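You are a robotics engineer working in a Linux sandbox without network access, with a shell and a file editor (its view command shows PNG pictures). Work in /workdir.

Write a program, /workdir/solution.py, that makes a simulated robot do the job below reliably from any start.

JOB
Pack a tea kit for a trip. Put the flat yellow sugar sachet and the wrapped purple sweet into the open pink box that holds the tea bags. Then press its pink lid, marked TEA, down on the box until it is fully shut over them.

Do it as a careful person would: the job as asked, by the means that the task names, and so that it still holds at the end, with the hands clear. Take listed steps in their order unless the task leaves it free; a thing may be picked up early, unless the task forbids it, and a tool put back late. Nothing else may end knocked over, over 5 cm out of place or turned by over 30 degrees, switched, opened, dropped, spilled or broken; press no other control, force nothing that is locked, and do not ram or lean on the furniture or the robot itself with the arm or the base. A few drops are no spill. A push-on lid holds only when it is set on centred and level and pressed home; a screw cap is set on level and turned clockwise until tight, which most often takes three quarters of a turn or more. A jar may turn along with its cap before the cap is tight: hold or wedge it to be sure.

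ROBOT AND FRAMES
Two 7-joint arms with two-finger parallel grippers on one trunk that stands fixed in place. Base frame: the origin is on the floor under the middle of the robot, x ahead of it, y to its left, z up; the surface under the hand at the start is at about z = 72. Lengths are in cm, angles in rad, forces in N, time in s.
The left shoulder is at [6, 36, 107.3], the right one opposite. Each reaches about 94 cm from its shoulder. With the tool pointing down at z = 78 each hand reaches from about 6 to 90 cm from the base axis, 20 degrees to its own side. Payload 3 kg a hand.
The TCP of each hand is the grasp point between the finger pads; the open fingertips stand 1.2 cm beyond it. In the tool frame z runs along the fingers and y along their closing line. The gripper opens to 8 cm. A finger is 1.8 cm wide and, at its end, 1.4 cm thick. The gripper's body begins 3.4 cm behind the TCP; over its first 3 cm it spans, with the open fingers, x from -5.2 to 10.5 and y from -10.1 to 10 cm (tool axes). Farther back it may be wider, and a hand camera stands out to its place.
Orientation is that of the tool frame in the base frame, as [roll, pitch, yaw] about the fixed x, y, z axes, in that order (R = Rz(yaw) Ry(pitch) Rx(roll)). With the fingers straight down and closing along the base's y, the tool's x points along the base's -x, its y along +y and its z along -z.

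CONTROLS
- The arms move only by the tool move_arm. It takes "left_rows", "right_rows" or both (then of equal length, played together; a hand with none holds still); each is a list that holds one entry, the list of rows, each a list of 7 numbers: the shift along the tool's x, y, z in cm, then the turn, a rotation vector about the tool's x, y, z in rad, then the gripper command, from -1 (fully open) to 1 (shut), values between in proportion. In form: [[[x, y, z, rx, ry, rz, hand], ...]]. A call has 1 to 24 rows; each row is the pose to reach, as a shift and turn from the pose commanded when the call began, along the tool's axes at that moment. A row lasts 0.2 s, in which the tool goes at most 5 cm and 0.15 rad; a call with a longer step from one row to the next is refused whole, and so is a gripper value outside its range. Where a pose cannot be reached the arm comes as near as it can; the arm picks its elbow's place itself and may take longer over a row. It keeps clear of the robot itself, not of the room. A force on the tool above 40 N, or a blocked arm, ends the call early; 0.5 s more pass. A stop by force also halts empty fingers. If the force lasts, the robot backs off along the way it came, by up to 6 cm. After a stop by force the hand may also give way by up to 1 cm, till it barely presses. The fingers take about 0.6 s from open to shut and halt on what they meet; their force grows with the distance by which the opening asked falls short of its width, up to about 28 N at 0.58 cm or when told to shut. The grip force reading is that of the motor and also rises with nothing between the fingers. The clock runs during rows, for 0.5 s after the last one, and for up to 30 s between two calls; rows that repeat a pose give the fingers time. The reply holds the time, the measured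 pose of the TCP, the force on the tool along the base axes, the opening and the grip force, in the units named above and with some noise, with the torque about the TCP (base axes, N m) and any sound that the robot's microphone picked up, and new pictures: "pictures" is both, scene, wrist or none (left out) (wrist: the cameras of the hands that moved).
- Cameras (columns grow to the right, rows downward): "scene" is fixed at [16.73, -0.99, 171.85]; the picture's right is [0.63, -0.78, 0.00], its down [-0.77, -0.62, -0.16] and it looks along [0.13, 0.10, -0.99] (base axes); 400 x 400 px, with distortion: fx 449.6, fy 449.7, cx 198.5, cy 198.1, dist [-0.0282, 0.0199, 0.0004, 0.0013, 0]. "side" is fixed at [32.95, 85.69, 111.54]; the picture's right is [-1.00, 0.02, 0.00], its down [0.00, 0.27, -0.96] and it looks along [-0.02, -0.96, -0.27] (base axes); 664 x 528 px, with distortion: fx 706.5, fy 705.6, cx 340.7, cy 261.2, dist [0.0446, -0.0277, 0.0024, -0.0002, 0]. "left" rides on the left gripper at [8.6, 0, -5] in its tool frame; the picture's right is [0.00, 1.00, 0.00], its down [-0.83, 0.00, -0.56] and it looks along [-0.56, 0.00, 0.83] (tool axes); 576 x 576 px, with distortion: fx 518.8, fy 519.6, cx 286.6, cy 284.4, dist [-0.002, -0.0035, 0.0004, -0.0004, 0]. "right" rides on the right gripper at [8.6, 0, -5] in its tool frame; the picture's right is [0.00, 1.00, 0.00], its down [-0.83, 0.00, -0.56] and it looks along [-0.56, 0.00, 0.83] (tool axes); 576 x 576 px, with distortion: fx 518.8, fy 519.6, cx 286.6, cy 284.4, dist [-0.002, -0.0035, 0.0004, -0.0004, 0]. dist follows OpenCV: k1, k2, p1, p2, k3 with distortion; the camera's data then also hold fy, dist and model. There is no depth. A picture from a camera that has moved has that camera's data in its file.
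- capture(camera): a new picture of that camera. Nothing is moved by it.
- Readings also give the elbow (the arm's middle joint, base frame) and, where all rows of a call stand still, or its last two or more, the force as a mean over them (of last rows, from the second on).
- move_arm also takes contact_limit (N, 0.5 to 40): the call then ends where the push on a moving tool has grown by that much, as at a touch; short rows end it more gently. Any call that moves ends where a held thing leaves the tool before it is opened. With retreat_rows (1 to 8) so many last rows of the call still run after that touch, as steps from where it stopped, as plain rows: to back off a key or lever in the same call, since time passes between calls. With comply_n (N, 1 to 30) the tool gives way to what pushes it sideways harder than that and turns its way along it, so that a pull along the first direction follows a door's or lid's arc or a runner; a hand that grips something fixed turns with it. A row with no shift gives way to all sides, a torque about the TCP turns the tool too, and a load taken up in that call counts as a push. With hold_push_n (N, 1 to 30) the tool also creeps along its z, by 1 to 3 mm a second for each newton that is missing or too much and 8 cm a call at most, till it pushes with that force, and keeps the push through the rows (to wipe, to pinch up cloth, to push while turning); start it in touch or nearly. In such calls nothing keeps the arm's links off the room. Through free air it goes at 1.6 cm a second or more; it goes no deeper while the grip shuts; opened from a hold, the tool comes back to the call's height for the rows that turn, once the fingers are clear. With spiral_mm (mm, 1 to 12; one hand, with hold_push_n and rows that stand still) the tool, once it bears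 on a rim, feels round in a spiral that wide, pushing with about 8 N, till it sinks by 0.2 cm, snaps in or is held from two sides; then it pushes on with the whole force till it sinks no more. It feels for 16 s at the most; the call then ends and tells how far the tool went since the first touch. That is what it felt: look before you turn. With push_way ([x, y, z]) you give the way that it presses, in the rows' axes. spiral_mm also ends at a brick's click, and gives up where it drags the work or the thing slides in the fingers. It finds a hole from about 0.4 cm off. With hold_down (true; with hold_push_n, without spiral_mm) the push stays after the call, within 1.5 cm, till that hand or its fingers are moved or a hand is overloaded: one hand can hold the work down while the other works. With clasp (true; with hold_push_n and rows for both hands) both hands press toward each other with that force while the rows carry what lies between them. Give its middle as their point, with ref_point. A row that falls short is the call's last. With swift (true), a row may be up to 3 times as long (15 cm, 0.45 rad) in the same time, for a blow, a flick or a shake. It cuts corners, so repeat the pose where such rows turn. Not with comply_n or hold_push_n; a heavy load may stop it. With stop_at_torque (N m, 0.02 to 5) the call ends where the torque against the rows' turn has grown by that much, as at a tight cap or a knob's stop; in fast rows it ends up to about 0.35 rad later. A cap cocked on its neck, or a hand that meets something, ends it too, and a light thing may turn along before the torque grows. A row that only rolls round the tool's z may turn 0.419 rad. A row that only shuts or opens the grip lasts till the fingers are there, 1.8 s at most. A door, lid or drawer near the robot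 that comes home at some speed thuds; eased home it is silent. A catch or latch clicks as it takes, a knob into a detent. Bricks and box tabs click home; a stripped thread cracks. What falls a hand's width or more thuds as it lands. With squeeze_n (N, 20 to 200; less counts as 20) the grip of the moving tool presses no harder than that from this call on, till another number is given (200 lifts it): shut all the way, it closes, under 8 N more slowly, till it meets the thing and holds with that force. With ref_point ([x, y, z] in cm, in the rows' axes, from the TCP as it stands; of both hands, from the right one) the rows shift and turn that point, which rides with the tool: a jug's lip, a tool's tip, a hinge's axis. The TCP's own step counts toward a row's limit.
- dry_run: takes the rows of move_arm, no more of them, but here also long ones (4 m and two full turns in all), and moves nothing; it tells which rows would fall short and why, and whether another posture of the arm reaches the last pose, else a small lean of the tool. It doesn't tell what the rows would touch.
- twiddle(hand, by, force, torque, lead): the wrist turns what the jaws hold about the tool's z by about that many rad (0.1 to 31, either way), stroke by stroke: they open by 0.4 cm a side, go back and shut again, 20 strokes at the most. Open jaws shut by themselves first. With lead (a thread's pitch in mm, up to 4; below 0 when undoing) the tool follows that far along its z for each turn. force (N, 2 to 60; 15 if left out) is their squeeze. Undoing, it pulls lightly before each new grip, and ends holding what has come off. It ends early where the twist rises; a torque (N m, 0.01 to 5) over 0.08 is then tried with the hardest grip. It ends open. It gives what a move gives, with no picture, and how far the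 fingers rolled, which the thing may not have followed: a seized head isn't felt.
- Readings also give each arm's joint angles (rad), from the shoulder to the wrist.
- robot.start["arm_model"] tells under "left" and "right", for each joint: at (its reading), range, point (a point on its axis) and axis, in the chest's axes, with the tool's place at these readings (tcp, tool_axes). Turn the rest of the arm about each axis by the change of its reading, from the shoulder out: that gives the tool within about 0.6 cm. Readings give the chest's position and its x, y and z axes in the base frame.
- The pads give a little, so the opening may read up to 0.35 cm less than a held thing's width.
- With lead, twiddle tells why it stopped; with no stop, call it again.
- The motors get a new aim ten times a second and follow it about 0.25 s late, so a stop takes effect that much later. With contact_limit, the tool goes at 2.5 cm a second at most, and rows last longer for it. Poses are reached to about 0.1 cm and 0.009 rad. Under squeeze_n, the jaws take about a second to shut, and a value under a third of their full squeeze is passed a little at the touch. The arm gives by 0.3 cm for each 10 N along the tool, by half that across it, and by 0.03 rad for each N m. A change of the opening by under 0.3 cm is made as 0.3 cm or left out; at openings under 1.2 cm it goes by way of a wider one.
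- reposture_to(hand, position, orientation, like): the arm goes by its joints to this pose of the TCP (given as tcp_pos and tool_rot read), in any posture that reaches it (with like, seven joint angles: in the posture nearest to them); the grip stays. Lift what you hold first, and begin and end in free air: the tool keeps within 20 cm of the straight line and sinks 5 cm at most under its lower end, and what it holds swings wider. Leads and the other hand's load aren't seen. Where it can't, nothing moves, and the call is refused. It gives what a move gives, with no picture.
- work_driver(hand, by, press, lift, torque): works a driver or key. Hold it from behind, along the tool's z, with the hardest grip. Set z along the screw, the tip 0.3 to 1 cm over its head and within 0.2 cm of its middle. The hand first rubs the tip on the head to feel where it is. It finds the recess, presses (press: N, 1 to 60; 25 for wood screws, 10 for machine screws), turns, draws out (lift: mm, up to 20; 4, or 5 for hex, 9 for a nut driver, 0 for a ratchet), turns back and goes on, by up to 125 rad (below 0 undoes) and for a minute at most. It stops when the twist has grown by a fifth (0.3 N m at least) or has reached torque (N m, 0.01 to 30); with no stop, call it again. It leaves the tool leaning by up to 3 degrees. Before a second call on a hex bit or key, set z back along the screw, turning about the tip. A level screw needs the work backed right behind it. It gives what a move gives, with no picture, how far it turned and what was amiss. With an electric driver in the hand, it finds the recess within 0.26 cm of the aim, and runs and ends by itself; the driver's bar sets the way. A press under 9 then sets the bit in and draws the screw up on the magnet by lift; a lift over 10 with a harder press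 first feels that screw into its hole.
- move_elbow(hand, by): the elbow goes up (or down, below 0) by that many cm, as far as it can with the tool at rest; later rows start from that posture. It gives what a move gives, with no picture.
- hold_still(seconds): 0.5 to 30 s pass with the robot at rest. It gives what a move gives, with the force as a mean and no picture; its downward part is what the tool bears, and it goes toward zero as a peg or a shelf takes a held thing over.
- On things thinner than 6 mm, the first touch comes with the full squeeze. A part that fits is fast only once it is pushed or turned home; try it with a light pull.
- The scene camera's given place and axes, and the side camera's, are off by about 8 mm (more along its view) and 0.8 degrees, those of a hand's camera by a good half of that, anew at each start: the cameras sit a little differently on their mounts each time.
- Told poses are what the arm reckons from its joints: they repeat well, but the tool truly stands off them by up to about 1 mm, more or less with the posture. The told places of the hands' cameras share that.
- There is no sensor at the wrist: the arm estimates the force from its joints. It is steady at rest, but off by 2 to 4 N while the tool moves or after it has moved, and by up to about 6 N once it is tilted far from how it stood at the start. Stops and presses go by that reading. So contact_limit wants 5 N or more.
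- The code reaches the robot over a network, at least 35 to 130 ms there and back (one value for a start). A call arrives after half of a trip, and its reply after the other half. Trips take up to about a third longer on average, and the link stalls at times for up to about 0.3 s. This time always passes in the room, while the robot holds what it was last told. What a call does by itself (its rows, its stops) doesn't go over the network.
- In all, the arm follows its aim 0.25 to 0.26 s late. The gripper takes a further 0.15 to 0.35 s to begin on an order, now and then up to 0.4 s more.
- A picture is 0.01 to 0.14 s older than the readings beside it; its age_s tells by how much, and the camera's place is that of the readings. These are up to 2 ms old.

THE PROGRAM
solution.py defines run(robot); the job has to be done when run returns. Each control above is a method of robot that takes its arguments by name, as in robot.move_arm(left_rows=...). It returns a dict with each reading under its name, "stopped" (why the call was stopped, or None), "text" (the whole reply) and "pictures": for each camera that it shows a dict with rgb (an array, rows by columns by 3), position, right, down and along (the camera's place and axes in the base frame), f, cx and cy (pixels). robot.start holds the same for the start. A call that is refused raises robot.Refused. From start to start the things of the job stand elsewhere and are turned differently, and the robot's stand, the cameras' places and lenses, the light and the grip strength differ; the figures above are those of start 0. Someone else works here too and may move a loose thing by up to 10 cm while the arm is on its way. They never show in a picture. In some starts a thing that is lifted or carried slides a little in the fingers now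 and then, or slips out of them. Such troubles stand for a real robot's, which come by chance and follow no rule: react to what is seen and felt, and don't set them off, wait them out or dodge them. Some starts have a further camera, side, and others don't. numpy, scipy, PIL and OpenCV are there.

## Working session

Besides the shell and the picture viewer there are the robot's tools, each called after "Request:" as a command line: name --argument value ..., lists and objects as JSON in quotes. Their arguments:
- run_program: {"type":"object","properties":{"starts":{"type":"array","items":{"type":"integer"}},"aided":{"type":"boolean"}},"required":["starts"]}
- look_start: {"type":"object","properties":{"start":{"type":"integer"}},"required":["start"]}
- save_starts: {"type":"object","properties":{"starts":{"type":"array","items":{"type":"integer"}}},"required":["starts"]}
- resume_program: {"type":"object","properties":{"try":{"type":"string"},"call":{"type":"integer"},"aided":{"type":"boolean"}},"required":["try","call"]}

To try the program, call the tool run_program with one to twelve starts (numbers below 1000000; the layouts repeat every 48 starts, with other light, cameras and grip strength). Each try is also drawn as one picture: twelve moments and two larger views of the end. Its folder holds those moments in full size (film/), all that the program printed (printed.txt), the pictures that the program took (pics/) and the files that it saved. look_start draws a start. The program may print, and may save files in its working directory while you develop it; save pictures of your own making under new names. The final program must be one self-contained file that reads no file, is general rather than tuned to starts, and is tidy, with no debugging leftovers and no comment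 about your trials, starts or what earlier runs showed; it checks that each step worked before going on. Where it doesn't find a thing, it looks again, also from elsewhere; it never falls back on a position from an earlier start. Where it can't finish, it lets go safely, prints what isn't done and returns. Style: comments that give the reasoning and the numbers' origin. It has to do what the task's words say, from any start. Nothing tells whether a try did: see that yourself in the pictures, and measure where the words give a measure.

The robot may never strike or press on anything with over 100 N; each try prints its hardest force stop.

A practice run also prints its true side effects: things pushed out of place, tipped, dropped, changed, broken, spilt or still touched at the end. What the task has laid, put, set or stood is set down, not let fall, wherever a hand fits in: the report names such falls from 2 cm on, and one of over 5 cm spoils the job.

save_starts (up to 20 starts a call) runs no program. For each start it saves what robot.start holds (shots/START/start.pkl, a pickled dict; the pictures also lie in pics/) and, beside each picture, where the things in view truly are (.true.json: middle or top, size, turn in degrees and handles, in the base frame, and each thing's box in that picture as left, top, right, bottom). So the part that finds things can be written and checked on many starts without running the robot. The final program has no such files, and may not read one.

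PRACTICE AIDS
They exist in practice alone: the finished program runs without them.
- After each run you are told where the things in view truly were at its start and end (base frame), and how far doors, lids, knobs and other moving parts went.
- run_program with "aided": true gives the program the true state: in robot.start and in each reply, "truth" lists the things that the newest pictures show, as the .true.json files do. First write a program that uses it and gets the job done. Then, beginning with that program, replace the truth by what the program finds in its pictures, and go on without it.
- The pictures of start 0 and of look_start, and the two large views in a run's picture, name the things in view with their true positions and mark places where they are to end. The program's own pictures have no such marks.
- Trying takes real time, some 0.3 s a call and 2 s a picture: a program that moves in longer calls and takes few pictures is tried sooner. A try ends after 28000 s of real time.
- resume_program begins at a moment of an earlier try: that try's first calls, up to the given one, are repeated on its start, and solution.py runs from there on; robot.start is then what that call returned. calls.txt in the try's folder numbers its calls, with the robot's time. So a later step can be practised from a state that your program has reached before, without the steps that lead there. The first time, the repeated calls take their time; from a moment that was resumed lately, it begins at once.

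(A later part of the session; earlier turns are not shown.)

```bash
cd /workdir; cat src/a_head.py src/b_vision.py
```

```text
"""Pack the tea kit: sugar sachet and sweet into the open tea box, then shut its lid.

The scene camera only says roughly where things are. Everything that needs
precision is measured with a hand camera, whose mounting error is first
calibrated on the tea box. The lid has about 1 mm of play on the box, so a
held thing and the box are measured in one and the same picture just before
they meet. Lengths are in cm, angles in rad, forces in N.
"""
from contextlib import suppress
from functools import cached_property
from itertools import product

import cv2
import numpy as np
from scipy import ndimage
from scipy.spatial.transform import Rotation

SACHET, SWEET, LID, BOX, SHUT_BOX = "sachet", "sweet", "lid", "tea box", "shut box"

TABLE = 72.0            # from the task
RIM = 4.6               # the box's height
LID_HEIGHT = 1.1
SHUT_HEIGHT = 5.0       # the lid's skirt reaches 0.7 down over the rim
ON_BOX = TABLE + 3.5    # a lid's middle lies at 3.9 or more on the box, at 2 to 3 leaning against it


# ------------------------------------------------------------------ geometry

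def pose(position, rotation):
    result = np.eye(4)
    result[:3, :3], result[:3, 3] = rotation, position
    return result


def upright(x, y, z, yaw):
    return pose([x, y, z], Rotation.from_euler("z", yaw).as_matrix())


def offset(step):
    """The pose for a shift and a rotation vector, six numbers in all."""
    return pose(step[:3], Rotation.from_rotvec(step[3:]).as_matrix())


def step_of(transform):
    return np.r_[transform[:3, 3], Rotation.from_matrix(transform[:3, :3]).as_rotvec()]


def apply(transform, points):
    return points @ transform[:3, :3].T + transform[:3, 3]


def at_height(transform, z):
    return pose([*transform[:2, 3], z], transform[:3, :3])


def levelled(transform):
    return upright(*transform[:3, 3], yaw_of(transform))


def apart(first, second):
    return np.linalg.norm(first[:2, 3] - second[:2, 3])


def tilt_of(transform):
    return np.arccos(np.clip(transform[2, 2], -1, 1))


def yaw_of(transform):
    return np.arctan2(transform[1, 0], transform[0, 0])


def wrap(angle, period=2 * np.pi):
    return (angle + period / 2) % period - period / 2


def ring(length, width, radius, z, facets=6):
    """A rectangle with rounded corners, level at height z."""
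    points = []
    for quarter, (sx, sy) in enumerate(((1, 1), (-1, 1), (-1, -1), (1, -1))):
        for angle in (quarter + np.linspace(0, 1, facets + 1)) * np.pi / 2:
            points.append([sx * (length / 2 - radius) + radius * np.cos(angle),
                           sy * (width / 2 - radius) + radius * np.sin(angle), z])
    return np.array(points)


# Convex outlines, measured in close-up pictures. Each thing's origin is the
# middle of its underside and its x runs along its length.
BOX_RIM = ring(9.2, 6.6, 1.2, RIM - 0.03)
BOX_FOOT = ring(9.2, 6.6, 1.2, 0.6)             # below this the wall curves inward
LID_TOP = ring(10.06, 7.44, 1.5, LID_HEIGHT - 0.1, 4)       # its edge is chamfered
LID_SHAPE = np.vstack([ring(10.06, 7.44, 1.5, 0.0, 4), LID_TOP])
SHAPES = {
    BOX: np.vstack([BOX_FOOT, BOX_RIM]),
    LID: LID_SHAPE,
    SHUT_BOX: np.vstack([BOX_FOOT, LID_SHAPE + [0, 0, SHUT_HEIGHT - LID_HEIGHT]]),
    SACHET: np.vstack([ring(10.0, 1.8, 0.0, 0.2, 0), ring(10.0, 1.8, 0.0, 0.45, 0)]),
    SWEET: np.vstack([ring(3.6, 2.0, 0.0, 0.55, 0), ring(1.8, 1.6, 0.0, 1.1, 0)]),
}


# -------------------------------------------------------------------- vision

def sample(image, pixels, outside=0.0):
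    return ndimage.map_coordinates(np.asarray(image, np.float32), [pixels[..., 1], pixels[..., 0]],
                                   order=1, cval=outside)


class Shot:
    """One picture, its camera, and the colour masks drawn from it."""

    def __init__(self, picture, camera=None, casts=None):
        self.rgb = np.asarray(picture["rgb"], np.float32)
        axes = np.column_stack([picture["right"], picture["down"], picture["along"]])
        told = pose(picture["position"], Rotation.from_matrix(axes).as_matrix())
        self.camera = told if camera is None else camera
        self.focal = np.array([picture["f"], picture.get("fy", picture["f"])], float)
        self.centre = np.array([picture["cx"], picture["cy"]], float)
        self.dist = np.array(picture.get("dist", np.zeros(5)), float)
        self.casts = [] if casts is None else casts             # what this camera's pictures said of its cast
        self.fingers = np.zeros(self.rgb.shape[:2], bool)       # covered by the fingers
        self.hidden = np.zeros(self.rgb.shape[:2], bool)        # covered by something in the hand

    def project(self, points):
        local = (points - self.camera[:3, 3]) @ self.camera[:3, :3]
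        depth = np.maximum(local[..., 2], 0.1)
        x, y = (np.clip(local[..., i] / depth, -1.5, 1.5) for i in (0, 1))
        k1, k2, p1, p2, k3 = self.dist
        r2 = x * x + y * y
        scale = 1 + r2 * (k1 + r2 * (k2 + r2 * k3))
        return np.stack([x * scale + 2 * p1 * x * y + p2 * (r2 + 2 * x * x),
                         y * scale + 2 * p2 * x * y + p1 * (r2 + 2 * y * y)], -1) * self.focal + self.centre

    def on_level(self, pixels, z):
        """Where the rays through these pixels meet the level plane at height z."""
        plain = (np.asarray(pixels, float).reshape(-1, 1, 2) - self.centre) / self.focal
        plain = cv2.undistortPoints(plain, np.eye(3), self.dist)[:, 0]
        rays = np.c_[plain, np.ones(len(plain))] @ self.camera[:3, :3].T
        return self.camera[:3, 3] + rays * ((z - self.camera[2, 3]) / np.minimum(rays[:, 2:], -0.05))

    def pixels_per_cm(self, point):
        return self.focal[0] / np.linalg.norm(point - self.camera[:3, 3])

    def holds(self, pixels, border=0):
        size = np.array(self.rgb.shape[1::-1])
        return ((pixels >= border) & (pixels <= size - 1 - border)).all(-1)

    def region(self, points):
        """The part of the picture that the convex hull of these points covers."""
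        mask = np.zeros(self.rgb.shape[:2], np.uint8)
        cv2.fillConvexPoly(mask, cv2.convexHull(self.project(points).round().astype(np.int32)), 1)
        return mask > 0

    @cached_property
    def tones(self):
        """ln(red/green), ln(blue/green), and brightness as a multiple of the table's.

        Ratios do not depend on exposure or shade. The table is the darker part
        of what is not pink, so that part gives its brightness and the camera's
        colour cast. Sheen tints it too, so the cast is the median over all of the
        camera's pictures, and only 70 % of it is taken out.
        """
        smooth = cv2.GaussianBlur(self.rgb, (0, 0), 0.8) + 4
        value = smooth.max(2)
        red, blue = np.log(smooth[..., 0] / smooth[..., 1]), np.log(smooth[..., 2] / smooth[..., 1])
        dark = np.percentile(value, 20)
        table = value < 1.25 * dark
        self.casts.append([np.median(red[table]) - 0.03, np.median(blue[table]) + 0.06])
        cast = np.clip(0.7 * np.median(self.casts, 0), -0.06, 0.06)
        red, blue = red - cast[0], blue - cast[1]
        return red, blue, value / np.percentile(value[table | (red + blue < 0.11)], 25)

    @cached_property
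    def rosy(self):
        """Pink in hue, however dark: shaded walls, but also their mirror image in the table."""
        red, blue, _ = self.tones
        return (red > 0.06) & (red + blue > 0.11) & (blue > -0.05) & (blue < red + 0.04)

    @cached_property
    def masks(self):
        """Typical (red, blue) tones: pink (0.17, 0.06), purple (0.11, 0.31), yellow
        (0, -1.3); the table (0.04, -0.06), cups (-0.07, 0), the sponge's foam (0.1, -0.6).
        """
        red, blue, light = self.tones
        pink = self.rosy & (light > 1.6)
        purple = (red > 0.0) & (blue > 0.17) & (blue > red + 0.07) & (light > 1.4)
        yellow = (abs(red) < 0.16) & (blue < -0.8) & (light > 1.1)
        return {BOX: pink, LID: pink, SHUT_BOX: pink, SWEET: purple, SACHET: yellow}

    @cached_property
    def labels(self):
        """Bright patches that are bluer than what lies all round them: paper and print on a pink lid."""
        red, blue, light = self.tones
        bluish = cv2.GaussianBlur((blue - red).astype(np.float32), (0, 0), 1.2)
        patches = (cv2.morphologyEx(bluish, cv2.MORPH_TOPHAT, np.ones((45, 45))) > 0.07) & (light > 1.6)
        return ndimage.binary_closing(patches, np.ones((7, 7)))       # in bright light only the print shows

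    @cached_property
    def pink_solids(self):
        """Pink things as filled areas: labels and the box's inside count too."""
        closed = cv2.morphologyEx((self.masks[BOX] & ~self.hidden).astype(np.uint8), cv2.MORPH_CLOSE, np.ones((5, 5)))
        return ndimage.binary_fill_holes(closed)

    @cached_property
    def bare(self):
        """Bare table: dark, not pink, and part of a wide area without a sharp edge.

        A cup's shaded wall can be nearly as dark, but its outline fences it off.
        """
        light = self.tones[2]
        level = cv2.GaussianBlur(np.log(light).astype(np.float32), (0, 0), 1.2)
        sharp = cv2.morphologyEx(level, cv2.MORPH_GRADIENT, np.ones((3, 3))) > 0.12      # twice the grain
        parts, _ = ndimage.label(~(sharp | self.fingers | (light > 2.0) | (self.rosy & (light > 1.2))))
        wide = np.bincount(parts.ravel()) > 0.06 * parts.size                     # more than a cup's inside
        return ndimage.binary_dilation(wide[parts] & (parts > 0), iterations=2)

    def silhouette(self, name, where, spacing):
        """Points of a shape (its own frame) on its outline in the picture, and outward normals."""
        shape = SHAPES[name]
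        pixels = self.project(apply(where, shape))
        first = cv2.convexHull(pixels.astype(np.float32), returnPoints=False)[:, 0]
        second = np.roll(first, -1)
        sides = pixels[second] - pixels[first]
        lengths = np.linalg.norm(sides, axis=1) + 1e-9
        ends = np.cumsum(lengths)
        along = np.arange(spacing / 2, ends[-1], spacing)
        side = np.searchsorted(ends, along)
        left = ((ends[side] - along) / lengths[side])[:, None]
        normals = np.c_[sides[side, 1], -sides[side, 0]] / lengths[side, None]
        return shape[first[side]] * left + shape[second[side]] * (1 - left), normals

    def edges(self, name, where, reach):
        """Look up to reach pixels across a pink shape's outline for its true edge.

        That is the steepest drop in brightness from something rosy to something
        not pink. Drops are compared as ratios, so the shaded foot of a wall wins
        over a crease higher up. Returns outline points, their normals, the edge
        pixels, and how many points were in view.
        """
        points, normals = self.silhouette(name, where, 5.0)
        pixels = self.project(apply(where, points))
        seen = self.holds(pixels, 8) & (sample(self.hidden, pixels) == 0)
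        points, normals, pixels = points[seen], normals[seen], pixels[seen]
        across = np.arange(-reach - 1.5, reach + 1.6, 0.5)

        def profile(image, shift):
            return sample(image, pixels[:, None] + normals[:, None] * (across + shift)[:, None], np.nan)

        bright = cv2.GaussianBlur(self.rgb[..., 0], (0, 0), 0.7) + 4
        before, after = profile(bright, -1), profile(bright, 1)
        drop = np.nan_to_num(before - after)
        valid = ((np.fmax(profile(self.rosy, -2), profile(self.rosy, -6)) > 0.5) & (drop > 6)
                 & (profile(self.tones[2], -3) > 1.0) & (profile(self.masks[name], 5) < 0.5))
        merit = np.where(valid, drop / np.nan_to_num(before + after, nan=1.0), 0)[:, 3:-3]
        window = merit.argmax(1)[:, None] + np.arange(7)
        weight = np.take_along_axis(drop, window, 1)
        weight = np.maximum(weight - weight.max(1, keepdims=True) / 2, 1e-9)
        found = pixels + normals * ((weight * across[window]).sum(1) / weight.sum(1))[:, None]
        good = merit.any(1)
        return points[good], normals[good], found[good], len(points)


def fit_edges(name, shots, placing, spread, reaches):
    """Adjust some numbers until a shape's outline lies on the edges in the shots.

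    placing(numbers, shot) gives the shape's pose; the numbers start at zero and
    are expected within spread of it. Returns them and, for each shot, the share
    of the outline in view that has an edge within 1.5 pixels.
    """
    spread = np.asarray(spread, float)
    numbers = np.zeros(len(spread))

    def gaps(trial):
        return [((shot.project(apply(placing(trial, shot), points)) - found) * normals).sum(1)
                for shot, (points, normals, found, _) in zip(shots, edges)]

    for reach in reaches:
        edges = [shot.edges(name, placing(numbers, shot), reach) for shot in shots]
        for _ in range(4):
            gap = np.concatenate(gaps(numbers))
            slope = np.column_stack([(np.concatenate(gaps(numbers + nudge)) - gap) / 1e-4
                                     for nudge in 1e-4 * np.eye(len(numbers))])
            # Cauchy weights: edges of other things nearby must not pull.
            weight = 1 / (1 + (gap / max(0.7, reach / 4)) ** 2)
            numbers = numbers - np.linalg.solve(slope.T @ (slope * weight[:, None]) + np.diag(spread ** -2),
                                                slope.T @ (gap * weight) + numbers / spread ** 2)
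    return numbers, [(abs(gap) < 1.5).sum() / max(edge[3], 30) for gap, edge in zip(gaps(numbers), edges)]


# How far a pose may give in a fit: x, y, z, then turns about them. A thing on
# the table is level, but the arm's told pose is off by up to 1 mm.
STANDING = (2, 2, 0.02, 0.001, 0.001, 0.5)
ROUGHLY_STANDING = (2, 2, 0.15, 0.002, 0.002, 0.5)
IN_HAND = (1, 0.1, 0.2, 0.01, 0.1, 0.02)


def fit(name, shot, guess, spread=STANDING, reaches=(24, 12, 6, 3, 2)):
    numbers, (support,) = fit_edges(name, [shot], lambda step, _: guess @ offset(step), spread, reaches)
    return guess @ offset(numbers), support


def best_match(name, shot, seed):
    """The place and turn near seed at which a pink shape best bounds a pink area."""
    solid = shot.pink_solids.astype(np.float32)
    scale = shot.pixels_per_cm(seed)
    grid = np.arange(-3, 3.1, 0.3)
    shifts = np.array([[x, y, 0] for x in grid for y in grid])
    best = (-np.inf, None)
    for yaw in np.radians(np.arange(0, 180, 7.5)):
        where = upright(seed[0], seed[1], TABLE, yaw)
        points, normals = shot.silhouette(name, where, 0.8 * scale)
        pixels = shot.project(apply(where, points) + shifts[:, None])
        across = normals * max(0.3 * scale, 1.5)
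        score = (sample(solid, pixels - across, 0.5) - sample(solid, pixels + across, 0.5)).mean(1)
        if score.max() > best[0]:
            best = (score.max(), upright(*(where[:3, 3] + shifts[score.argmax()]), yaw))
    return best


def spot_pink(name, shot):
    """Poses that the open box or the loose lid may have, the likeliest first."""
    depth = cv2.distanceTransform(np.pad(shot.pink_solids, 1).astype(np.uint8), cv2.DIST_L2, 5)[1:-1, 1:-1]
    found = []
    for _ in range(6):
        row, column = np.unravel_index(depth.argmax(), depth.shape)
        seed = shot.on_level([column, row], TABLE + (0.5 if name == LID else RIM / 2))[0]
        scale = shot.pixels_per_cm(seed)
        if depth[row, column] < 1.2 * scale:
            break
        score, where = best_match(name, shot, seed)
        cv2.circle(depth, (int(column), int(row)), int(4 * scale), 0, -1)
        depth[shot.region(apply(where, SHAPES[name]))] = 0
        # A lid is pink but for its label (7 % of it); the box shows its tea bags.
        top = shot.region(apply(where, LID_TOP if name == LID else BOX_RIM))
        hollow = (top & ~shot.masks[name]).sum() / max(top.sum(), 1)
        if score > 0.3 and (hollow > 0.22) == (name == BOX):
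            rival = best_match(SHUT_BOX, shot, seed)[0] if name == LID else 0.0
            found.append((score - max(rival - score, 0.0) * 3, where))
    return [where for _, where in sorted(found, key=lambda entry: -entry[0])]


# Length, width, area and height of the patch that marks a thing: all of the
# sachet and the sweet, and the label in the lid's middle.
MARKS = {SACHET: (10.0, 1.8, 17.0, 0.35), SWEET: (3.6, 2.0, 6.0, 0.6), LID: (3.6, 1.6, 5.5, LID_HEIGHT)}


def spot_marks(name, shot, base=TABLE):
    """Poses at height base that a thing may have by its mark, the best match in size first."""
    length, width, area, height = MARKS[name]
    mask = shot.labels if name == LID else shot.masks[name]
    mask = cv2.morphologyEx(mask.astype(np.uint8), cv2.MORPH_CLOSE, np.ones((3, 3)))
    found = []
    for contour in cv2.findContours(mask, cv2.RETR_LIST, cv2.CHAIN_APPROX_NONE)[0]:
        if len(contour) < 12:
            continue
        outline = shot.on_level(contour[:, 0], base + height)[:, :2].astype(np.float32)
        moments = cv2.moments(outline)
        if not 0.2 * area < moments["m00"] < 2.0 * area or not fits_in(name, shot, contour[:, 0].astype(float)):
            continue
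        yaw = 0.5 * np.arctan2(2 * moments["mu11"], moments["mu20"] - moments["mu02"])
        axes = np.array([[np.cos(yaw), np.sin(yaw)], [-np.sin(yaw), np.cos(yaw)]])
        low, high = (outline @ axes.T).min(0), (outline @ axes.T).max(0)
        misfit = abs(np.log((high - low) / [length, width])).sum()
        if misfit < 1.2:
            found.append((misfit, upright(*((low + high) / 2 @ axes), base, yaw)))
    return [where for _, where in sorted(found, key=lambda entry: entry[0])]


def fits_in(name, shot, contour):
    """A label has bright pink all round it. Its print is purple, but unlike the sweet it lies on white."""
    middle, light = contour.mean(0), shot.tones[2]
    if name == LID:
        return (sample(shot.masks[LID] & ~shot.labels, middle + (contour - middle) * 2.0) > 0.5).mean() > 0.85
    return np.median(sample(light, middle + (contour - middle) * 1.3)) < 1.2 * np.median(sample(light, contour)) + 0.8


def spot(name, shot):
    return spot_pink(name, shot) if name in (BOX, LID) else spot_marks(name, shot)


def nearest(found, guess):
    """The pose nearest to guess, turned end for end if that suits it better; None if there is none."""
    if not found:
        return None
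    best = min(found, key=lambda where: apart(where, guess))
    return upright(*best[:3, 3], yaw_of(guess) + wrap(yaw_of(best) - yaw_of(guess), np.pi))


def measure(name, shot, guess, least=0.7):
    """The pose of the thing on the table that a hand camera shows nearest to guess, or None."""
    found = spot(name, shot)
    if name in (BOX, LID):
        # The shut sugar box has the same lid, but 4 cm higher up it looks too big to fit.
        fits = [fit(name, shot, where, ROUGHLY_STANDING) for where in found + [at_height(guess, TABLE)]]
        found = [at_height(where, TABLE) for where, support in fits if support > least and abs(where[2, 3] - TABLE) < 1.5]
    return nearest(found, guess)


def locate(name, shots, guess):
    """The pose near guess, at whatever height, on which views from several sides agree best; or None."""
    best = (1.5, None)          # two views must agree to within 0.4
    for z in TABLE + np.arange(0.0, 7.0, 0.2):
        found = [nearest(spot_marks(name, shot, z), guess) for shot in shots]
        found = [where for where in found if where is not None and apart(where, guess) < 7.0]
        for where in found:
            votes = np.array([max(1 - apart(where, other) / 0.8, 0) for other in found])
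            if votes.sum() > best[0]:
                steps = [step_of(np.linalg.inv(where) @ nearest([other], where)) for other in found]
                best = (votes.sum(), where @ offset(np.average(steps, 0, votes)))
    where = best[1]
    if name == LID and where is not None and where[2, 3] > ON_BOX:        # there its outline stands clear
        step, _ = fit_edges(LID, shots, lambda step, _: where @ offset(step), [0.3] * 3 + [0.1] * 3, (14, 8, 4, 2))
        print("   on box", where[:3, 3].round(2), step.round(3), np.round(_, 2))  #DBG
        return where @ upright(*step[:3], step[5])
    return where


def held_by_mark(name, shot, hand, depth):
    """The pose of the sachet or the sweet in the frame of the hand that holds it; None if it is gone.

    Only the end toward the camera is in clear view. It is 1.9 to 2.0 wide, so
    it looks too narrow if the thing lies farther down than the given depth.
    """
    length, _, _, height = MARKS[name]
    parts, _ = ndimage.label(ndimage.binary_closing(shot.masks[name], iterations=2))
    gap = shot.region(apply(hand, ring(2.0, 1.0, 0.0, height - depth, 0) + [0.5, 0, 0]))
    counts = np.bincount(parts[gap], minlength=2)[1:]
    if counts.max() < 0.25 * gap.sum():
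        return None
    rows, columns = np.nonzero(parts == counts.argmax() + 1)
    points = apply(np.linalg.inv(hand), shot.on_level(np.c_[columns, rows], hand[2, 3] - depth + height))
    end = np.percentile(points[:, 0], 99.9)
    across = np.percentile(points[points[:, 0] > end - 0.8, 1], [0.1, 99.9])
    print("   held", name, round(end, 2), across.round(2), round(1.9 / max(across[1] - across[0], 0.1), 3), round(counts.max() / gap.sum(), 2))  #DBG
    if not 1.4 < across[1] - across[0] < 2.6:
        return None
    return upright(0, 0, -depth, np.arctan2(across.mean(), end)) @ upright(end - length / 2, 0, 0, 0)


def lies_inside(name, shots, box):
    """Whether a thing shows within the box's opening and lies nowhere on its rim.

    A wall may hide it from all sides but one, and from one side it may seem to cover the rim.
    """
    within, over = [], []
    for shot in shots:
        where = fit(BOX, shot, box)[0]
        opening = shot.region(apply(where, ring(8.6, 6.0, 0.9, RIM)))
        rim = shot.region(apply(where, BOX_RIM)) & ~shot.region(apply(where, ring(8.8, 6.2, 1.0, RIM)))
        mask = shot.masks[name]
        if name == SWEET and rim.any():         # the box's light tints it pink, so it is judged against the rim
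            red, blue, _ = shot.tones
            mask = ndimage.binary_opening((blue - red > np.median((blue - red)[rim]) + 0.12)
                                          & (blue > np.median(blue[rim]) + 0.08))
        pixel_area = shot.pixels_per_cm(where[:3, 3] + [0, 0, RIM]) ** -2
        within.append((mask & opening).sum() * pixel_area)
        over.append((mask & rim).sum() * pixel_area)
    print("   inside", name, np.round(within, 2), np.round(over, 3))  #DBG
    return max(within) > (4.0 if name == SACHET else 0.7) and sum(area > 0.05 for area in over) < 2


class Surroundings:
    """How far each spot round a thing lies from whatever could be in the hand's way.

    A point in space is free if some view shows bare table through it. Views
    from four sides thus carve out the neighbours' true outlines, and get rid of
    the glare on the table, which moves with the camera.
    """

    CELL, REACH = 0.2, 40.0

    def __init__(self, name, where, box, shots, older_shots):
        """Older shots only serve for tall things, which the job does not move."""
        ticks = np.arange(-self.REACH, self.REACH, self.CELL)
        self.spots = np.dstack(np.meshgrid(ticks, ticks)) + where[:2, 3]
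        bare, low = [], []
        for shot in shots + older_shots:
            itself = ndimage.binary_dilation(shot.region(apply(where, SHAPES[name])), iterations=8)
            small = shot.pink_solids | shot.masks[SACHET] | shot.masks[SWEET]
            bare.append(itself | (shot.bare & ~small))
            low.append(bare[-1] | ndimage.binary_dilation(small | shot.rosy, iterations=3) & ~shot.fingers)
        # The thing itself may hide part of the box, so that is added from its known place.
        beside_box = (abs((self.spots - box[:2, 3]) @ box[:2, :2]) > [4.4, 3.1]).any(-1)
        # Everything bars the fingers, but the hand's body passes over the boxes.
        self.to_any = self.distances(self.free(shots, bare, 0.6) & self.free(shots, bare, RIM - 0.2) & beside_box)
        self.to_tall = self.distances(self.free(shots + older_shots, low, SHUT_HEIGHT + 0.3))

    def free(self, shots, masks, height):
        points = np.dstack([self.spots, np.full(self.spots.shape[:2], TABLE + height)])
        return np.any([sample(mask, shot.project(points)) > 0.5 for shot, mask in zip(shots, masks)], 0)

    def distances(self, free):
        """Negative inside things. Specks thinner than a cup's handle are noise."""
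        taken = ndimage.binary_opening(~free, np.ones((3, 3)))
        cells = ndimage.distance_transform_edt(~taken) - ndimage.distance_transform_edt(taken)
        return cells.astype(np.float32) * self.CELL

    def gap(self, distances, where, x_from, x_to, y_from, y_to):
        """The least distance within a rectangle in the frame of a pose."""
        part = np.mgrid[x_from:x_to:30j, y_from:y_to:30j, 0:0:1j].reshape(3, -1).T
        return sample(distances, (apply(where, part)[:, :2] - self.spots[0, 0]) / self.CELL).min()

    def room_for(self, name, where):
        length, width = SHAPES[name][:, :2].max(0)
        return self.gap(self.to_any, where, -length, length, -width, width)

    def body_gap(self, distances, hand):
        return min(self.gap(distances, hand, -2.6, 2.6, -10.1, 10.1),
                   self.gap(distances, hand, -5.2, 10.5, -1.7, 1.7))        # the camera on its stalk

    def clearance(self, hand, opening):
        """The least gap to a neighbour, for a hand lowered to the table at this pose."""
        inner, outer = opening / 2, opening / 2 + 2.6       # a finger thickens to 2.6 at its root
        return min(self.gap(self.to_any, hand, -1.0, 1.0, inner, outer),
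                   self.gap(self.to_any, hand, -1.0, 1.0, -outer, -inner), self.body_gap(self.to_tall, hand))
```

```bash
cd /workdir; cat src/c_arm.py
```

```text
# ---------------------------------------------------------------------- arms

FINGERS_DOWN = np.diag([1.0, -1.0, -1.0, 1.0])      # turns an upright frame into the tool's
FINGERTIP = 1.2                 # beyond the TCP
# A finger's outline from its pad outward, with 0.1 to spare: 1.4 thick at the tip, 2.6 at the root.
FINGER = np.array([[x, y, z] for x in (-1.0, 1.0) for y, z in ((-0.1, -1.3), (1.5, -1.3), (2.7, 3.4), (-0.1, 3.4))])
WIDE_OPEN = 8.0
CRUISE = TABLE + 14.0           # an empty hand passes 5 cm over the cups
# The TCP's level distance from the shoulder, fingers down: the elbow meets its
# stop at 29 and the arm is stretched out at 79.
NEAREST, FARTHEST = 31.0, 77.0
TOUCH = 6.0                     # the force reading is off by up to 4 N in motion


class Setback(Exception):
    """A step did not work out; the job looks again and repeats it."""


class Arm:
    """One arm. Its poses are upright frames at the TCP, with x toward the hand camera."""

    def __init__(self, robot, side):
        self.robot, self.side, self.reply = robot, side, robot.start
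        self.sign = 1.0 if side == "left" else -1.0
        self.shoulder = np.array([6.0, 36.0 * self.sign])
        self.opening = WIDE_OPEN
        # The camera's pose on the hand. Its told place and the hand's differ by
        # up to 2 mm as the wrist turns, so it is read once and then calibrated.
        self.mount = np.linalg.inv(self.at) @ Shot(robot.start["pictures"][side]).camera
        self.calibrated = False
        self.casts = []
        self.snapped = False        # whether the microphone has heard a lid snap home

    def reading(self, name):
        return np.asarray(self.reply[f"{self.side}_{name}"], float)

    @property
    def at(self):
        turn = Rotation.from_euler("xyz", self.reading("tool_rot"))
        return pose(self.reading("tcp_pos"), turn.as_matrix()) @ FINGERS_DOWN

    @property
    def width(self):
        return float(self.reading("grip_width"))

    def polar(self, where):
        """Distance and heading from the shoulder, height, and the wrist's twist.

        The twist counts from the middle of the last joint's range of +-2.87.
        """
        away = where[:2, 3] - self.shoulder
        heading = np.arctan2(away[1], away[0])
        twist = wrap(yaw_of(where) - np.pi - heading + self.sign * np.pi / 4)
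        return np.array([np.linalg.norm(away), heading, where[2, 3], twist])

    def from_polar(self, distance, heading, z, twist):
        x, y = self.shoulder + distance * np.array([np.cos(heading), np.sin(heading)])
        return upright(x, y, z, twist + np.pi + heading - self.sign * np.pi / 4)

    def room(self, spots):
        """How far spots (x, y) lie inside the ring that this arm works well in."""
        distance = np.linalg.norm(spots - self.shoulder, axis=-1)
        return np.minimum(distance - NEAREST, FARTHEST - distance)

    def within_ring(self, where):
        distance, *rest = self.polar(where)
        return self.from_polar(np.clip(distance, NEAREST, FARTHEST), *rest)

    def easier_way(self, where):
        """All the things look the same after half a turn: pick the way that twists the wrist less."""
        return where if abs(self.polar(where)[3]) <= np.pi / 2 else where @ upright(0, 0, 0, np.pi)

    def above(self, where, z, back=0.0):
        """A pose over a place, turned like it, drawn back toward the camera's side, within the ring."""
        return self.within_ring(self.easier_way(at_height(where, z)) @ upright(back, 0, 0, 0))

    def follow(self, path, **options):
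        """Pass through these poses, one a row. Returns why the robot stopped early, or None."""
        grip = float(np.clip(1 - 2 * self.opening / WIDE_OPEN, -1, 1))
        for first in range(0, len(path), 24):
            to_tool = np.linalg.inv(self.at @ FINGERS_DOWN)
            rows = [[*map(float, step_of(to_tool @ where @ FINGERS_DOWN)), grip]
                    for where in path[first:first + 24]]
            self.reply = self.robot.move_arm(**{f"{self.side}_rows": [rows]}, **options)
            self.snapped |= "snap" in self.reply["text"]
            if self.reply["stopped"]:
                return self.reply["stopped"]
        return None

    def line(self, goal, step=3.0):
        start = self.at
        change = step_of(np.linalg.inv(start) @ goal)
        count = int(max(np.linalg.norm(change[:3]) / step, np.linalg.norm(change[3:]) / 0.12)) + 1
        return [start @ offset(change * (k + 1) / count) for k in range(count)]

    def move(self, goal, step=3.0, **options):
        stopped = self.follow(self.line(goal, step), **options)
        if stopped:
            raise Setback(f"the {self.side} arm was stopped: {stopped}")

    def settle(self, goal, within=0.04):
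        """Friction leaves the arm up to 1 mm off after each move, so it corrects until it is there."""
        for _ in range(6):
            if abs(step_of(np.linalg.inv(self.at) @ goal) * [1, 1, 0.5, 6, 6, 6]).max() < within:
                return
            if np.linalg.norm(self.reading("ft_force")) > TOUCH + 2.0:
                raise Setback(f"the {self.side} hand bears on something")
            self.move(goal)

    def feel(self, z, step, force=TOUCH):
        """Creep down toward height z; tells whether a touch ended that."""
        return self.follow(self.line(at_height(self.at, z), step), contact_limit=force) is not None

    def rise_to(self, z, step=3.0):
        self.move(at_height(self.at, z), step)

    def swing(self, goal, height):
        """The way across to a goal, no lower than height. It goes round the shoulder, so it stays in the ring."""
        start, end = self.polar(self.at), self.polar(goal)
        start[2], end[2] = max(start[2], height), max(end[2], height)
        change = end - start
        length = np.linalg.norm([change[0], change[1] * max(start[0], end[0]), change[2]])
        count = int(max(length / 4.0, abs(change[1] + change[3]) / 0.12)) + 1
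        return [self.from_polar(*(start + change * k / count)) for k in range(count + 1)]

    def travel(self, goal, height=CRUISE):
        """Up, across and down."""
        first, *path = self.swing(goal, height)
        if first[2, 3] > self.at[2, 3] + 0.3 or tilt_of(self.at) > 0.03:
            self.move(first)
        stopped = self.follow(path)
        if stopped:
            raise Setback(f"the {self.side} arm was stopped: {stopped}")
        if abs(step_of(np.linalg.inv(self.at) @ goal) / [1, 1, 1, 0.1, 0.1, 0.1]).max() > 0.3:
            self.move(goal)

    def park(self):
        """Out to the arm's own side and high: clear of the other arm and of the scene camera's view."""
        goal = self.from_polar(42.0, 0.6 * self.sign, TABLE + 30.0, self.sign * np.pi / 4)
        if np.linalg.norm(goal[:3, 3] - self.at[:3, 3]) > 1.0:
            self.travel(goal, goal[2, 3])

    def grip(self, opening, **options):
        self.opening = opening
        self.move(self.at, **options)

    def look(self):
        """A picture from the hand camera. The row at rest keeps it from being older than the pose."""
        self.move(self.at, pictures="wrist")
        shot = Shot(self.reply["pictures"][self.side], self.at @ self.mount, self.casts)
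        for side in (1, -1):
            shot.fingers |= shot.region(apply(self.at, (FINGER + [0, self.width / 2, 0]) * [1, side, 1]))
        return shot
```

```bash
cd /workdir; sed -n 1,270p src/d_job.py
```

```text
# ----------------------------------------------------------------------- job

LOOKOUT = TABLE + 23.0          # the hand camera sees 13 cm to each side from here
HOVER = TABLE + 10.0            # fingertips 1.8 over the cups
# The underside of a carried thing passes 1 cm over the cups, or over the box if no cup is near its way.
HIGH_CARRY, LOW_CARRY = TABLE + 8.0, TABLE + RIM + 1.0
NEAR_BOX = 12.0                 # within this of its middle, the lid or the sachet may touch the box
TRIES = 12

# The fingertips' height over the table. Low gives the pads most of a thing's
# side; high lets the hand's body, 4.6 above them, pass over the shut sugar box.
LOW_TIPS, HIGH_TIPS = 0.18, 0.55
SACHET_PINCH = 1.3              # holds the soft, 1.7 wide sachet with under 2 N; more would crush it
# What the pads read with a thing between them. The sweet is 1.1 thick, 1.85 wide and 3.6 long.
GRIP_WIDTHS = {SACHET: (0.7, 2.2), SWEET: (0.7, 4.0), LID: (6.95, 7.75)}

# Grasps as a shift along the thing and a turn against it. Up to 0.9 rad the
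# closing fingers turn a small thing into line. The others are a last resort.
GRASPS = {
    SACHET: [(0, turn) for turn in (0, -0.3, 0.3)] + [(shift, 0) for shift in (-2.0, 2.0, -3.5, 3.5)],
    SWEET: [(0, turn) for turn in (0, -0.25, 0.25, -0.5, 0.5, -0.9, 0.9, -1.25, 1.25, np.pi / 2)],
    LID: [(shift, 0) for shift in (0, -1.5, 1.5, -2.8, 2.8)],
}

# Where things go, in the box's frame. The sachet only fits along a diagonal;
# the sweet goes on the tea bags beside it, with the fingers clear of the walls.
# The tea bags reach up to 2.8 and the sachet on them to 3.5.
IN_BOX = {SACHET: upright(0, 0, 2.9, np.radians(30)), SWEET: upright(-1.45, 0.85, 3.4, np.radians(62))}


class NotFound(Setback):
    """A search of the whole table was in vain."""


def opening_for(name, turn):
    """Wide enough to pass a thing that lies askew, with 0.4 to spare on each side."""
    if name == LID:
        return WIDE_OPEN
    return 2.0 * abs(np.cos(turn)) + 3.6 * abs(np.sin(turn)) + 0.8


class Job:
    def __init__(self, robot):
        self.robot = robot
        self.arms = [Arm(robot, "left"), Arm(robot, "right")]
        self.arm = None             # the one at work; the other is parked
        self.places = {}            # where each thing was last seen
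        self.first_seen = {}        # (x, y) at which each thing was first found
        self.holding = None         # the name of the thing in the hand
        self.held = None            # its pose in the hand's frame
        self.pinch = SACHET_PINCH
        self.off_slope = False      # whether it was taken off a slope, and so may hang askew
        self.around = None          # the surroundings from which it was taken
        self.failed = []            # hand poses that met something or missed
        self.contents = set()       # what has been seen in the box; None if that may have changed
        self.box_views = []         # the pictures in which it was seen

    def use(self, arm):
        for other in self.arms:
            if other is not arm:
                other.park()
        self.arm = arm

    def arm_for(self, where):
        """The arm that reaches this place and the box with most ease, else the one nearer its own."""
        box = self.places.get(BOX, where)

        def merit(arm):
            there = arm.room(where[:2, 3])
            both = min(there, arm.room(box[:2, 3]))
            staying = (arm is self.arm) * (6.0 if apart(where, box) < NEAR_BOX else 2.0)
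            return min(both, 6.0) + staying if both > 0 else there - 100.0
        return self.arm if self.holding else max(self.arms, key=merit)

    def off_table(self, spots):
        """How far spots lie outside the area that is known to be table.

        Its edge does not show against the dark floor, but it must reach round the things that stood on it.
        """
        known = np.array(list(self.first_seen.values()))
        return np.maximum(np.maximum(known.min(0) - spots, spots - known.max(0) - [8.0, 0.0]), 0).max(-1)

    # ------------------------------------------------------------ looking

    def look(self):
        """A hand camera picture. A held thing is checked anew in each, as it may slide or slip out."""
        shot, hand, name = self.arm.look(), self.arm.at, self.holding
        if name is None:
            return shot
        held = self.held
        if name == LID:
            # Over the box only half of its outline shows, so a new fit has to be clearly the better one.
            _, unmoved = fit(LID, shot, hand @ held, [1e-6] * 6, (2,))
            where, support = fit(LID, shot, hand @ held, IN_HAND, (40, 20, 8, 3, 2))
            held = np.linalg.inv(hand) @ where if support > max(unmoved + 0.08, 0.4) else held
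            print("   held lid", step_of(np.linalg.inv(hand) @ where).round(3), round(unmoved, 2), round(support, 2), self.arm.width)  #DBG
        else:
            seen = held_by_mark(name, shot, hand, -held[2, 3])
            # The sweet shows in the pads' reading, but the soft sachet has to be seen.
            held = seen if seen is not None or name == SACHET else held
        self.check_hold(held is not None)
        self.held = held
        shot.hidden = ndimage.binary_dilation(shot.region(apply(hand @ held, SHAPES[name])), iterations=10)
        return shot

    def check_hold(self, seen=True):
        name = self.holding
        if not seen or not GRIP_WIDTHS[name][0] < self.arm.width < GRIP_WIDTHS[name][1]:
            self.let_go()           # of whatever else the fingers may have caught
            raise Setback(f"the {name} is not in the fingers")

    def guesses(self, name):
        """Places worth a close look: the last known, the scene camera's, then a hand camera's sweep."""
        if name in self.places:
            yield self.places[name]
        if self.holding:            # stay over the table; nobody moves a thing by more than 10 cm
            yield from (self.places[name] @ upright(x, y, 0, 0) for x, y in ((0, 8), (0, -8), (8, 0), (-8, 0)))
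            return
        self.use(None)
        scene = Shot(self.robot.capture(camera="scene")["pictures"]["scene"])
        for other in {SACHET, SWEET, LID} - {name} - set(self.places):
            for where in spot(other, scene)[:1]:
                self.places[other] = where
        yield from spot(name, scene)[:3]
        if name != BOX:             # the scene camera misses what lies on or against the box
            yield from (self.places[BOX] @ upright(0, y, 0, 0) for y in (5, -5))
        for arm in self.arms:
            for distance, heading in ((36, 0.2), (40, 0.7), (45, 1.1), (62, 0.7), (60, 0.25)):
                self.use(arm)
                arm.travel(arm.from_polar(distance, -heading * arm.sign, TABLE + 32.0, arm.sign * np.pi / 4))
                yield from spot(name, arm.look())[:2]

    def find(self, name, arm=None):
        """Returns a picture from over the thing, in which it has been recognised and measured."""
        for where in self.guesses(name):
            for _ in range(3):
                self.use(arm or self.arm_for(where))
                self.arm.travel(self.arm.above(where, LOOKOUT, 5.0))
                shot = self.look()
                guess, where = where, measure(name, shot, where)
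                if where is None and name == LID:       # fallen on or against the box, it is known by its label
                    labels = spot_marks(LID, shot, TABLE + 3.0)
                    where = nearest([label for label in labels if apart(label, self.places[BOX]) < NEAR_BOX], guess)
                print("  look", name, self.arm.side, guess[:2, 3].round(2), None if where is None else (where[:3, 3].round(2), np.degrees(yaw_of(where)).round(1)))  #DBG
                if where is None:
                    break
                if apart(where, guess) < 3.5:           # else it may be cut off by the picture's border
                    self.places[name] = where
                    self.first_seen.setdefault(name, where[:2, 3])
                    return shot
        raise NotFound(f"the {name} is nowhere to be seen")

    def calibrate(self, arm):
        """Find the hand camera's mounting error from views of the box all round the wrist's range."""
        # An arm that only hands something over may not reach the box; the lid serves as well.
        name = LID if arm.room(self.places[BOX][:2, 3]) < -3.0 else BOX
        self.find(name, arm)
        target, shots = self.places[name], []
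        distance, heading = arm.polar(target)[:2]
        for twist, z, shift in ((-1.3, 14, (3, -3)), (-0.4, 10, (0, 0)), (0.5, 20, (5, 1)), (1.4, 11, (1, 2))):
            view = arm.from_polar(distance, heading, TABLE + z, twist) @ upright(*shift, 0, 0)
            arm.travel(arm.within_ring(view), HOVER)
            shots.append(arm.look())

        def placing(numbers, shot):
            shift = shot.camera @ np.linalg.inv(shot.camera @ offset(numbers[3:]))
            return shift @ target @ upright(numbers[0], numbers[1], 0, numbers[2])

        # The task gives about 0.5 cm and 0.01 rad for the mounting error.
        numbers, support = fit_edges(name, shots, placing, [2, 2, 0.3] + [0.5] * 3 + [0.01] * 3,
                                     (45, 30, 15, 6, 3, 2))
        print("  calib", arm.side, numbers.round(3), np.round(support, 2))  #DBG
        if min(support) < 0.5:
            raise Setback(f"the views of the {name} do not agree")
        arm.mount, arm.calibrated = arm.mount @ offset(numbers[3:]), True
        print('  mount', arm.side, step_of(arm.mount).round(5).tolist())  #DBG
        self.places[name] = target @ upright(numbers[0], numbers[1], 0, numbers[2])

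    def views_round(self, name):
        """Pictures of a thing from four sides, by the calibrated camera of the arm that is to handle it."""
        shots = [self.find(name)]
        arm = self.arm_for(self.places[name])
        if arm is not self.arm or not arm.calibrated:
            if not arm.calibrated:
                self.calibrate(arm)
            shots = [self.find(name, arm)]
        first = arm.polar(arm.at)[3]
        for twist in sorted(wrap(first + np.pi / 2 * np.arange(1, 4)), key=lambda twist: -twist * np.sign(first)):
            view = arm.from_polar(*arm.polar(self.places[name])[:2], LOOKOUT, np.clip(twist, -2.5, 2.5))
            arm.travel(arm.within_ring(view @ upright(3.0, 0, 0, 0)))
            shots.append(arm.look())
        return shots

    def survey(self, name):
        """Find how a thing lies, which after a slip need not be flat on the table, and what is round it."""
        shots = self.views_round(name)
        guess = self.places[name]
        flat = [measure(LID, shot, guess) for shot in shots] if name == LID else []
        where = nearest([where for where in flat if where is not None], guess)
        if where is None:
            where = locate(name, shots, guess)
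        print("  survey", name, None if where is None else (where[:3, 3].round(2), np.degrees(yaw_of(where)).round(1)), sum(w is not None for w in flat))  #DBG
        if where is None:
            raise Setback(f"the views of the {name} do not agree")
        if name == LID and where[2, 3] > ON_BOX and apart(where, self.places[BOX]) > 6.0:
            raise NotFound("the lid in view belongs to another box")
        self.places[name] = where if where[2, 3] > TABLE + 0.7 else at_height(where, TABLE)
        if apart(where, self.places[BOX]) < NEAR_BOX:           # a fall or a push may have shifted that
            box, support = max((fit(BOX, shot, self.places[BOX]) for shot in shots), key=lambda result: result[1])
            print("  box beside", step_of(np.linalg.inv(self.places[BOX]) @ box).round(2), round(support, 2))  #DBG
            if support > 0.5:
                self.places[BOX] = upright(*box[:2, 3], TABLE, yaw_of(box))
        self.around = Surroundings(name, self.places[name], self.places[BOX], shots, self.box_views)

    def look_again(self, name):
        """Measure a thing on the table from where the hand is; someone may have moved it."""
        before = self.places[name]
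        where = measure(name, self.look(), before, 0.5)
        print("  again", name, None if where is None else step_of(np.linalg.inv(before) @ where)[[0, 1, 5]].round(3))  #DBG
        if where is not None:
            self.places[name] = where
        if where is None or apart(where, before) > 1.0 or abs(wrap(yaw_of(where) - yaw_of(before))) > 0.3:
            raise Setback(f"the {name} is no longer where it was")
        return where

    def check_box(self):
        """Measure the box in a picture that also shows the held thing, so their errors cancel."""
        shot, before = self.look(), self.places[BOX]
        where, support = fit(BOX, shot, before)
        print("   box", step_of(np.linalg.inv(before) @ where).round(3), round(support, 2))  #DBG
        if support < 0.5:
            raise Setback("the box is no longer where it was")
        self.places[BOX] = upright(*where[:2, 3], TABLE, yaw_of(where))

    def is_packed(self, name):
        if self.contents is None:
            self.box_views = self.views_round(BOX)
            self.contents = {thing for thing in IN_BOX if lies_inside(thing, self.box_views, self.places[BOX])}
        return name in self.contents

    # ------------------------------------------------------------ picking

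    def drawbacks(self, hand):
        """What speaks against a hand pose, in cm of clearance: a twisted wrist, or failures there."""
        twist = abs(self.arm.polar(hand)[3])
        failures = sum(abs(step_of(np.linalg.inv(hand) @ old)[[0, 1, 5]] / [1, 1, 0.15]).max() < 1
                       for old in self.failed)
        return 0.02 * twist + 10.0 * (twist > 2.6) + 0.3 * failures

    def choose_grasp(self, name):
        """The plainest grasp with room for the hand: its merit, its pose in the thing's frame, its opening."""
        where, options = self.places[name], []
        above_all = ON_BOX if name == LID else TABLE + 2.5       # on or in the box, the fingers feel their way
        for (shift, turn), flip in product(GRASPS[name], (0, np.pi)):
            grasp, opening = upright(shift, 0, 0, turn + flip), opening_for(name, turn)
            gap = self.around.clearance(where @ grasp, opening) if where[2, 3] < above_all else np.inf
            merit = min(gap, 0.4) - 0.05 * abs(shift) - 0.25 * abs(turn) - self.drawbacks(where @ grasp)
            options.append((merit, grasp, opening))
        return max(options, key=lambda option: option[0])

    def choose_push(self, name):
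        """The push along one of a thing's axes that best frees it: the hand's first and last pose, or None."""
        around, where, options = self.around, self.places[name], []
        half = SHAPES[name][:, :2].max(0)
        for quarter, side, twist, length in product(range(4), (0, -0.7, 0.7), np.pi / 2 * np.arange(4), (3, 5, 7, 9, 11)):
            way, rear = where @ upright(0, 0, 0, quarter * np.pi / 2), half[quarter % 2]
            path = [way @ upright(x - rear, side, 0, twist) for x in np.linspace(-2.3, length - 1.2, 4)]
            gap = min(*(around.clearance(hand, 0.0) for hand in path),
                      around.gap(around.to_any, way, 0, length + rear, 0, 0))
            end = way @ upright(length, 0, 0, -quarter * np.pi / 2)
```

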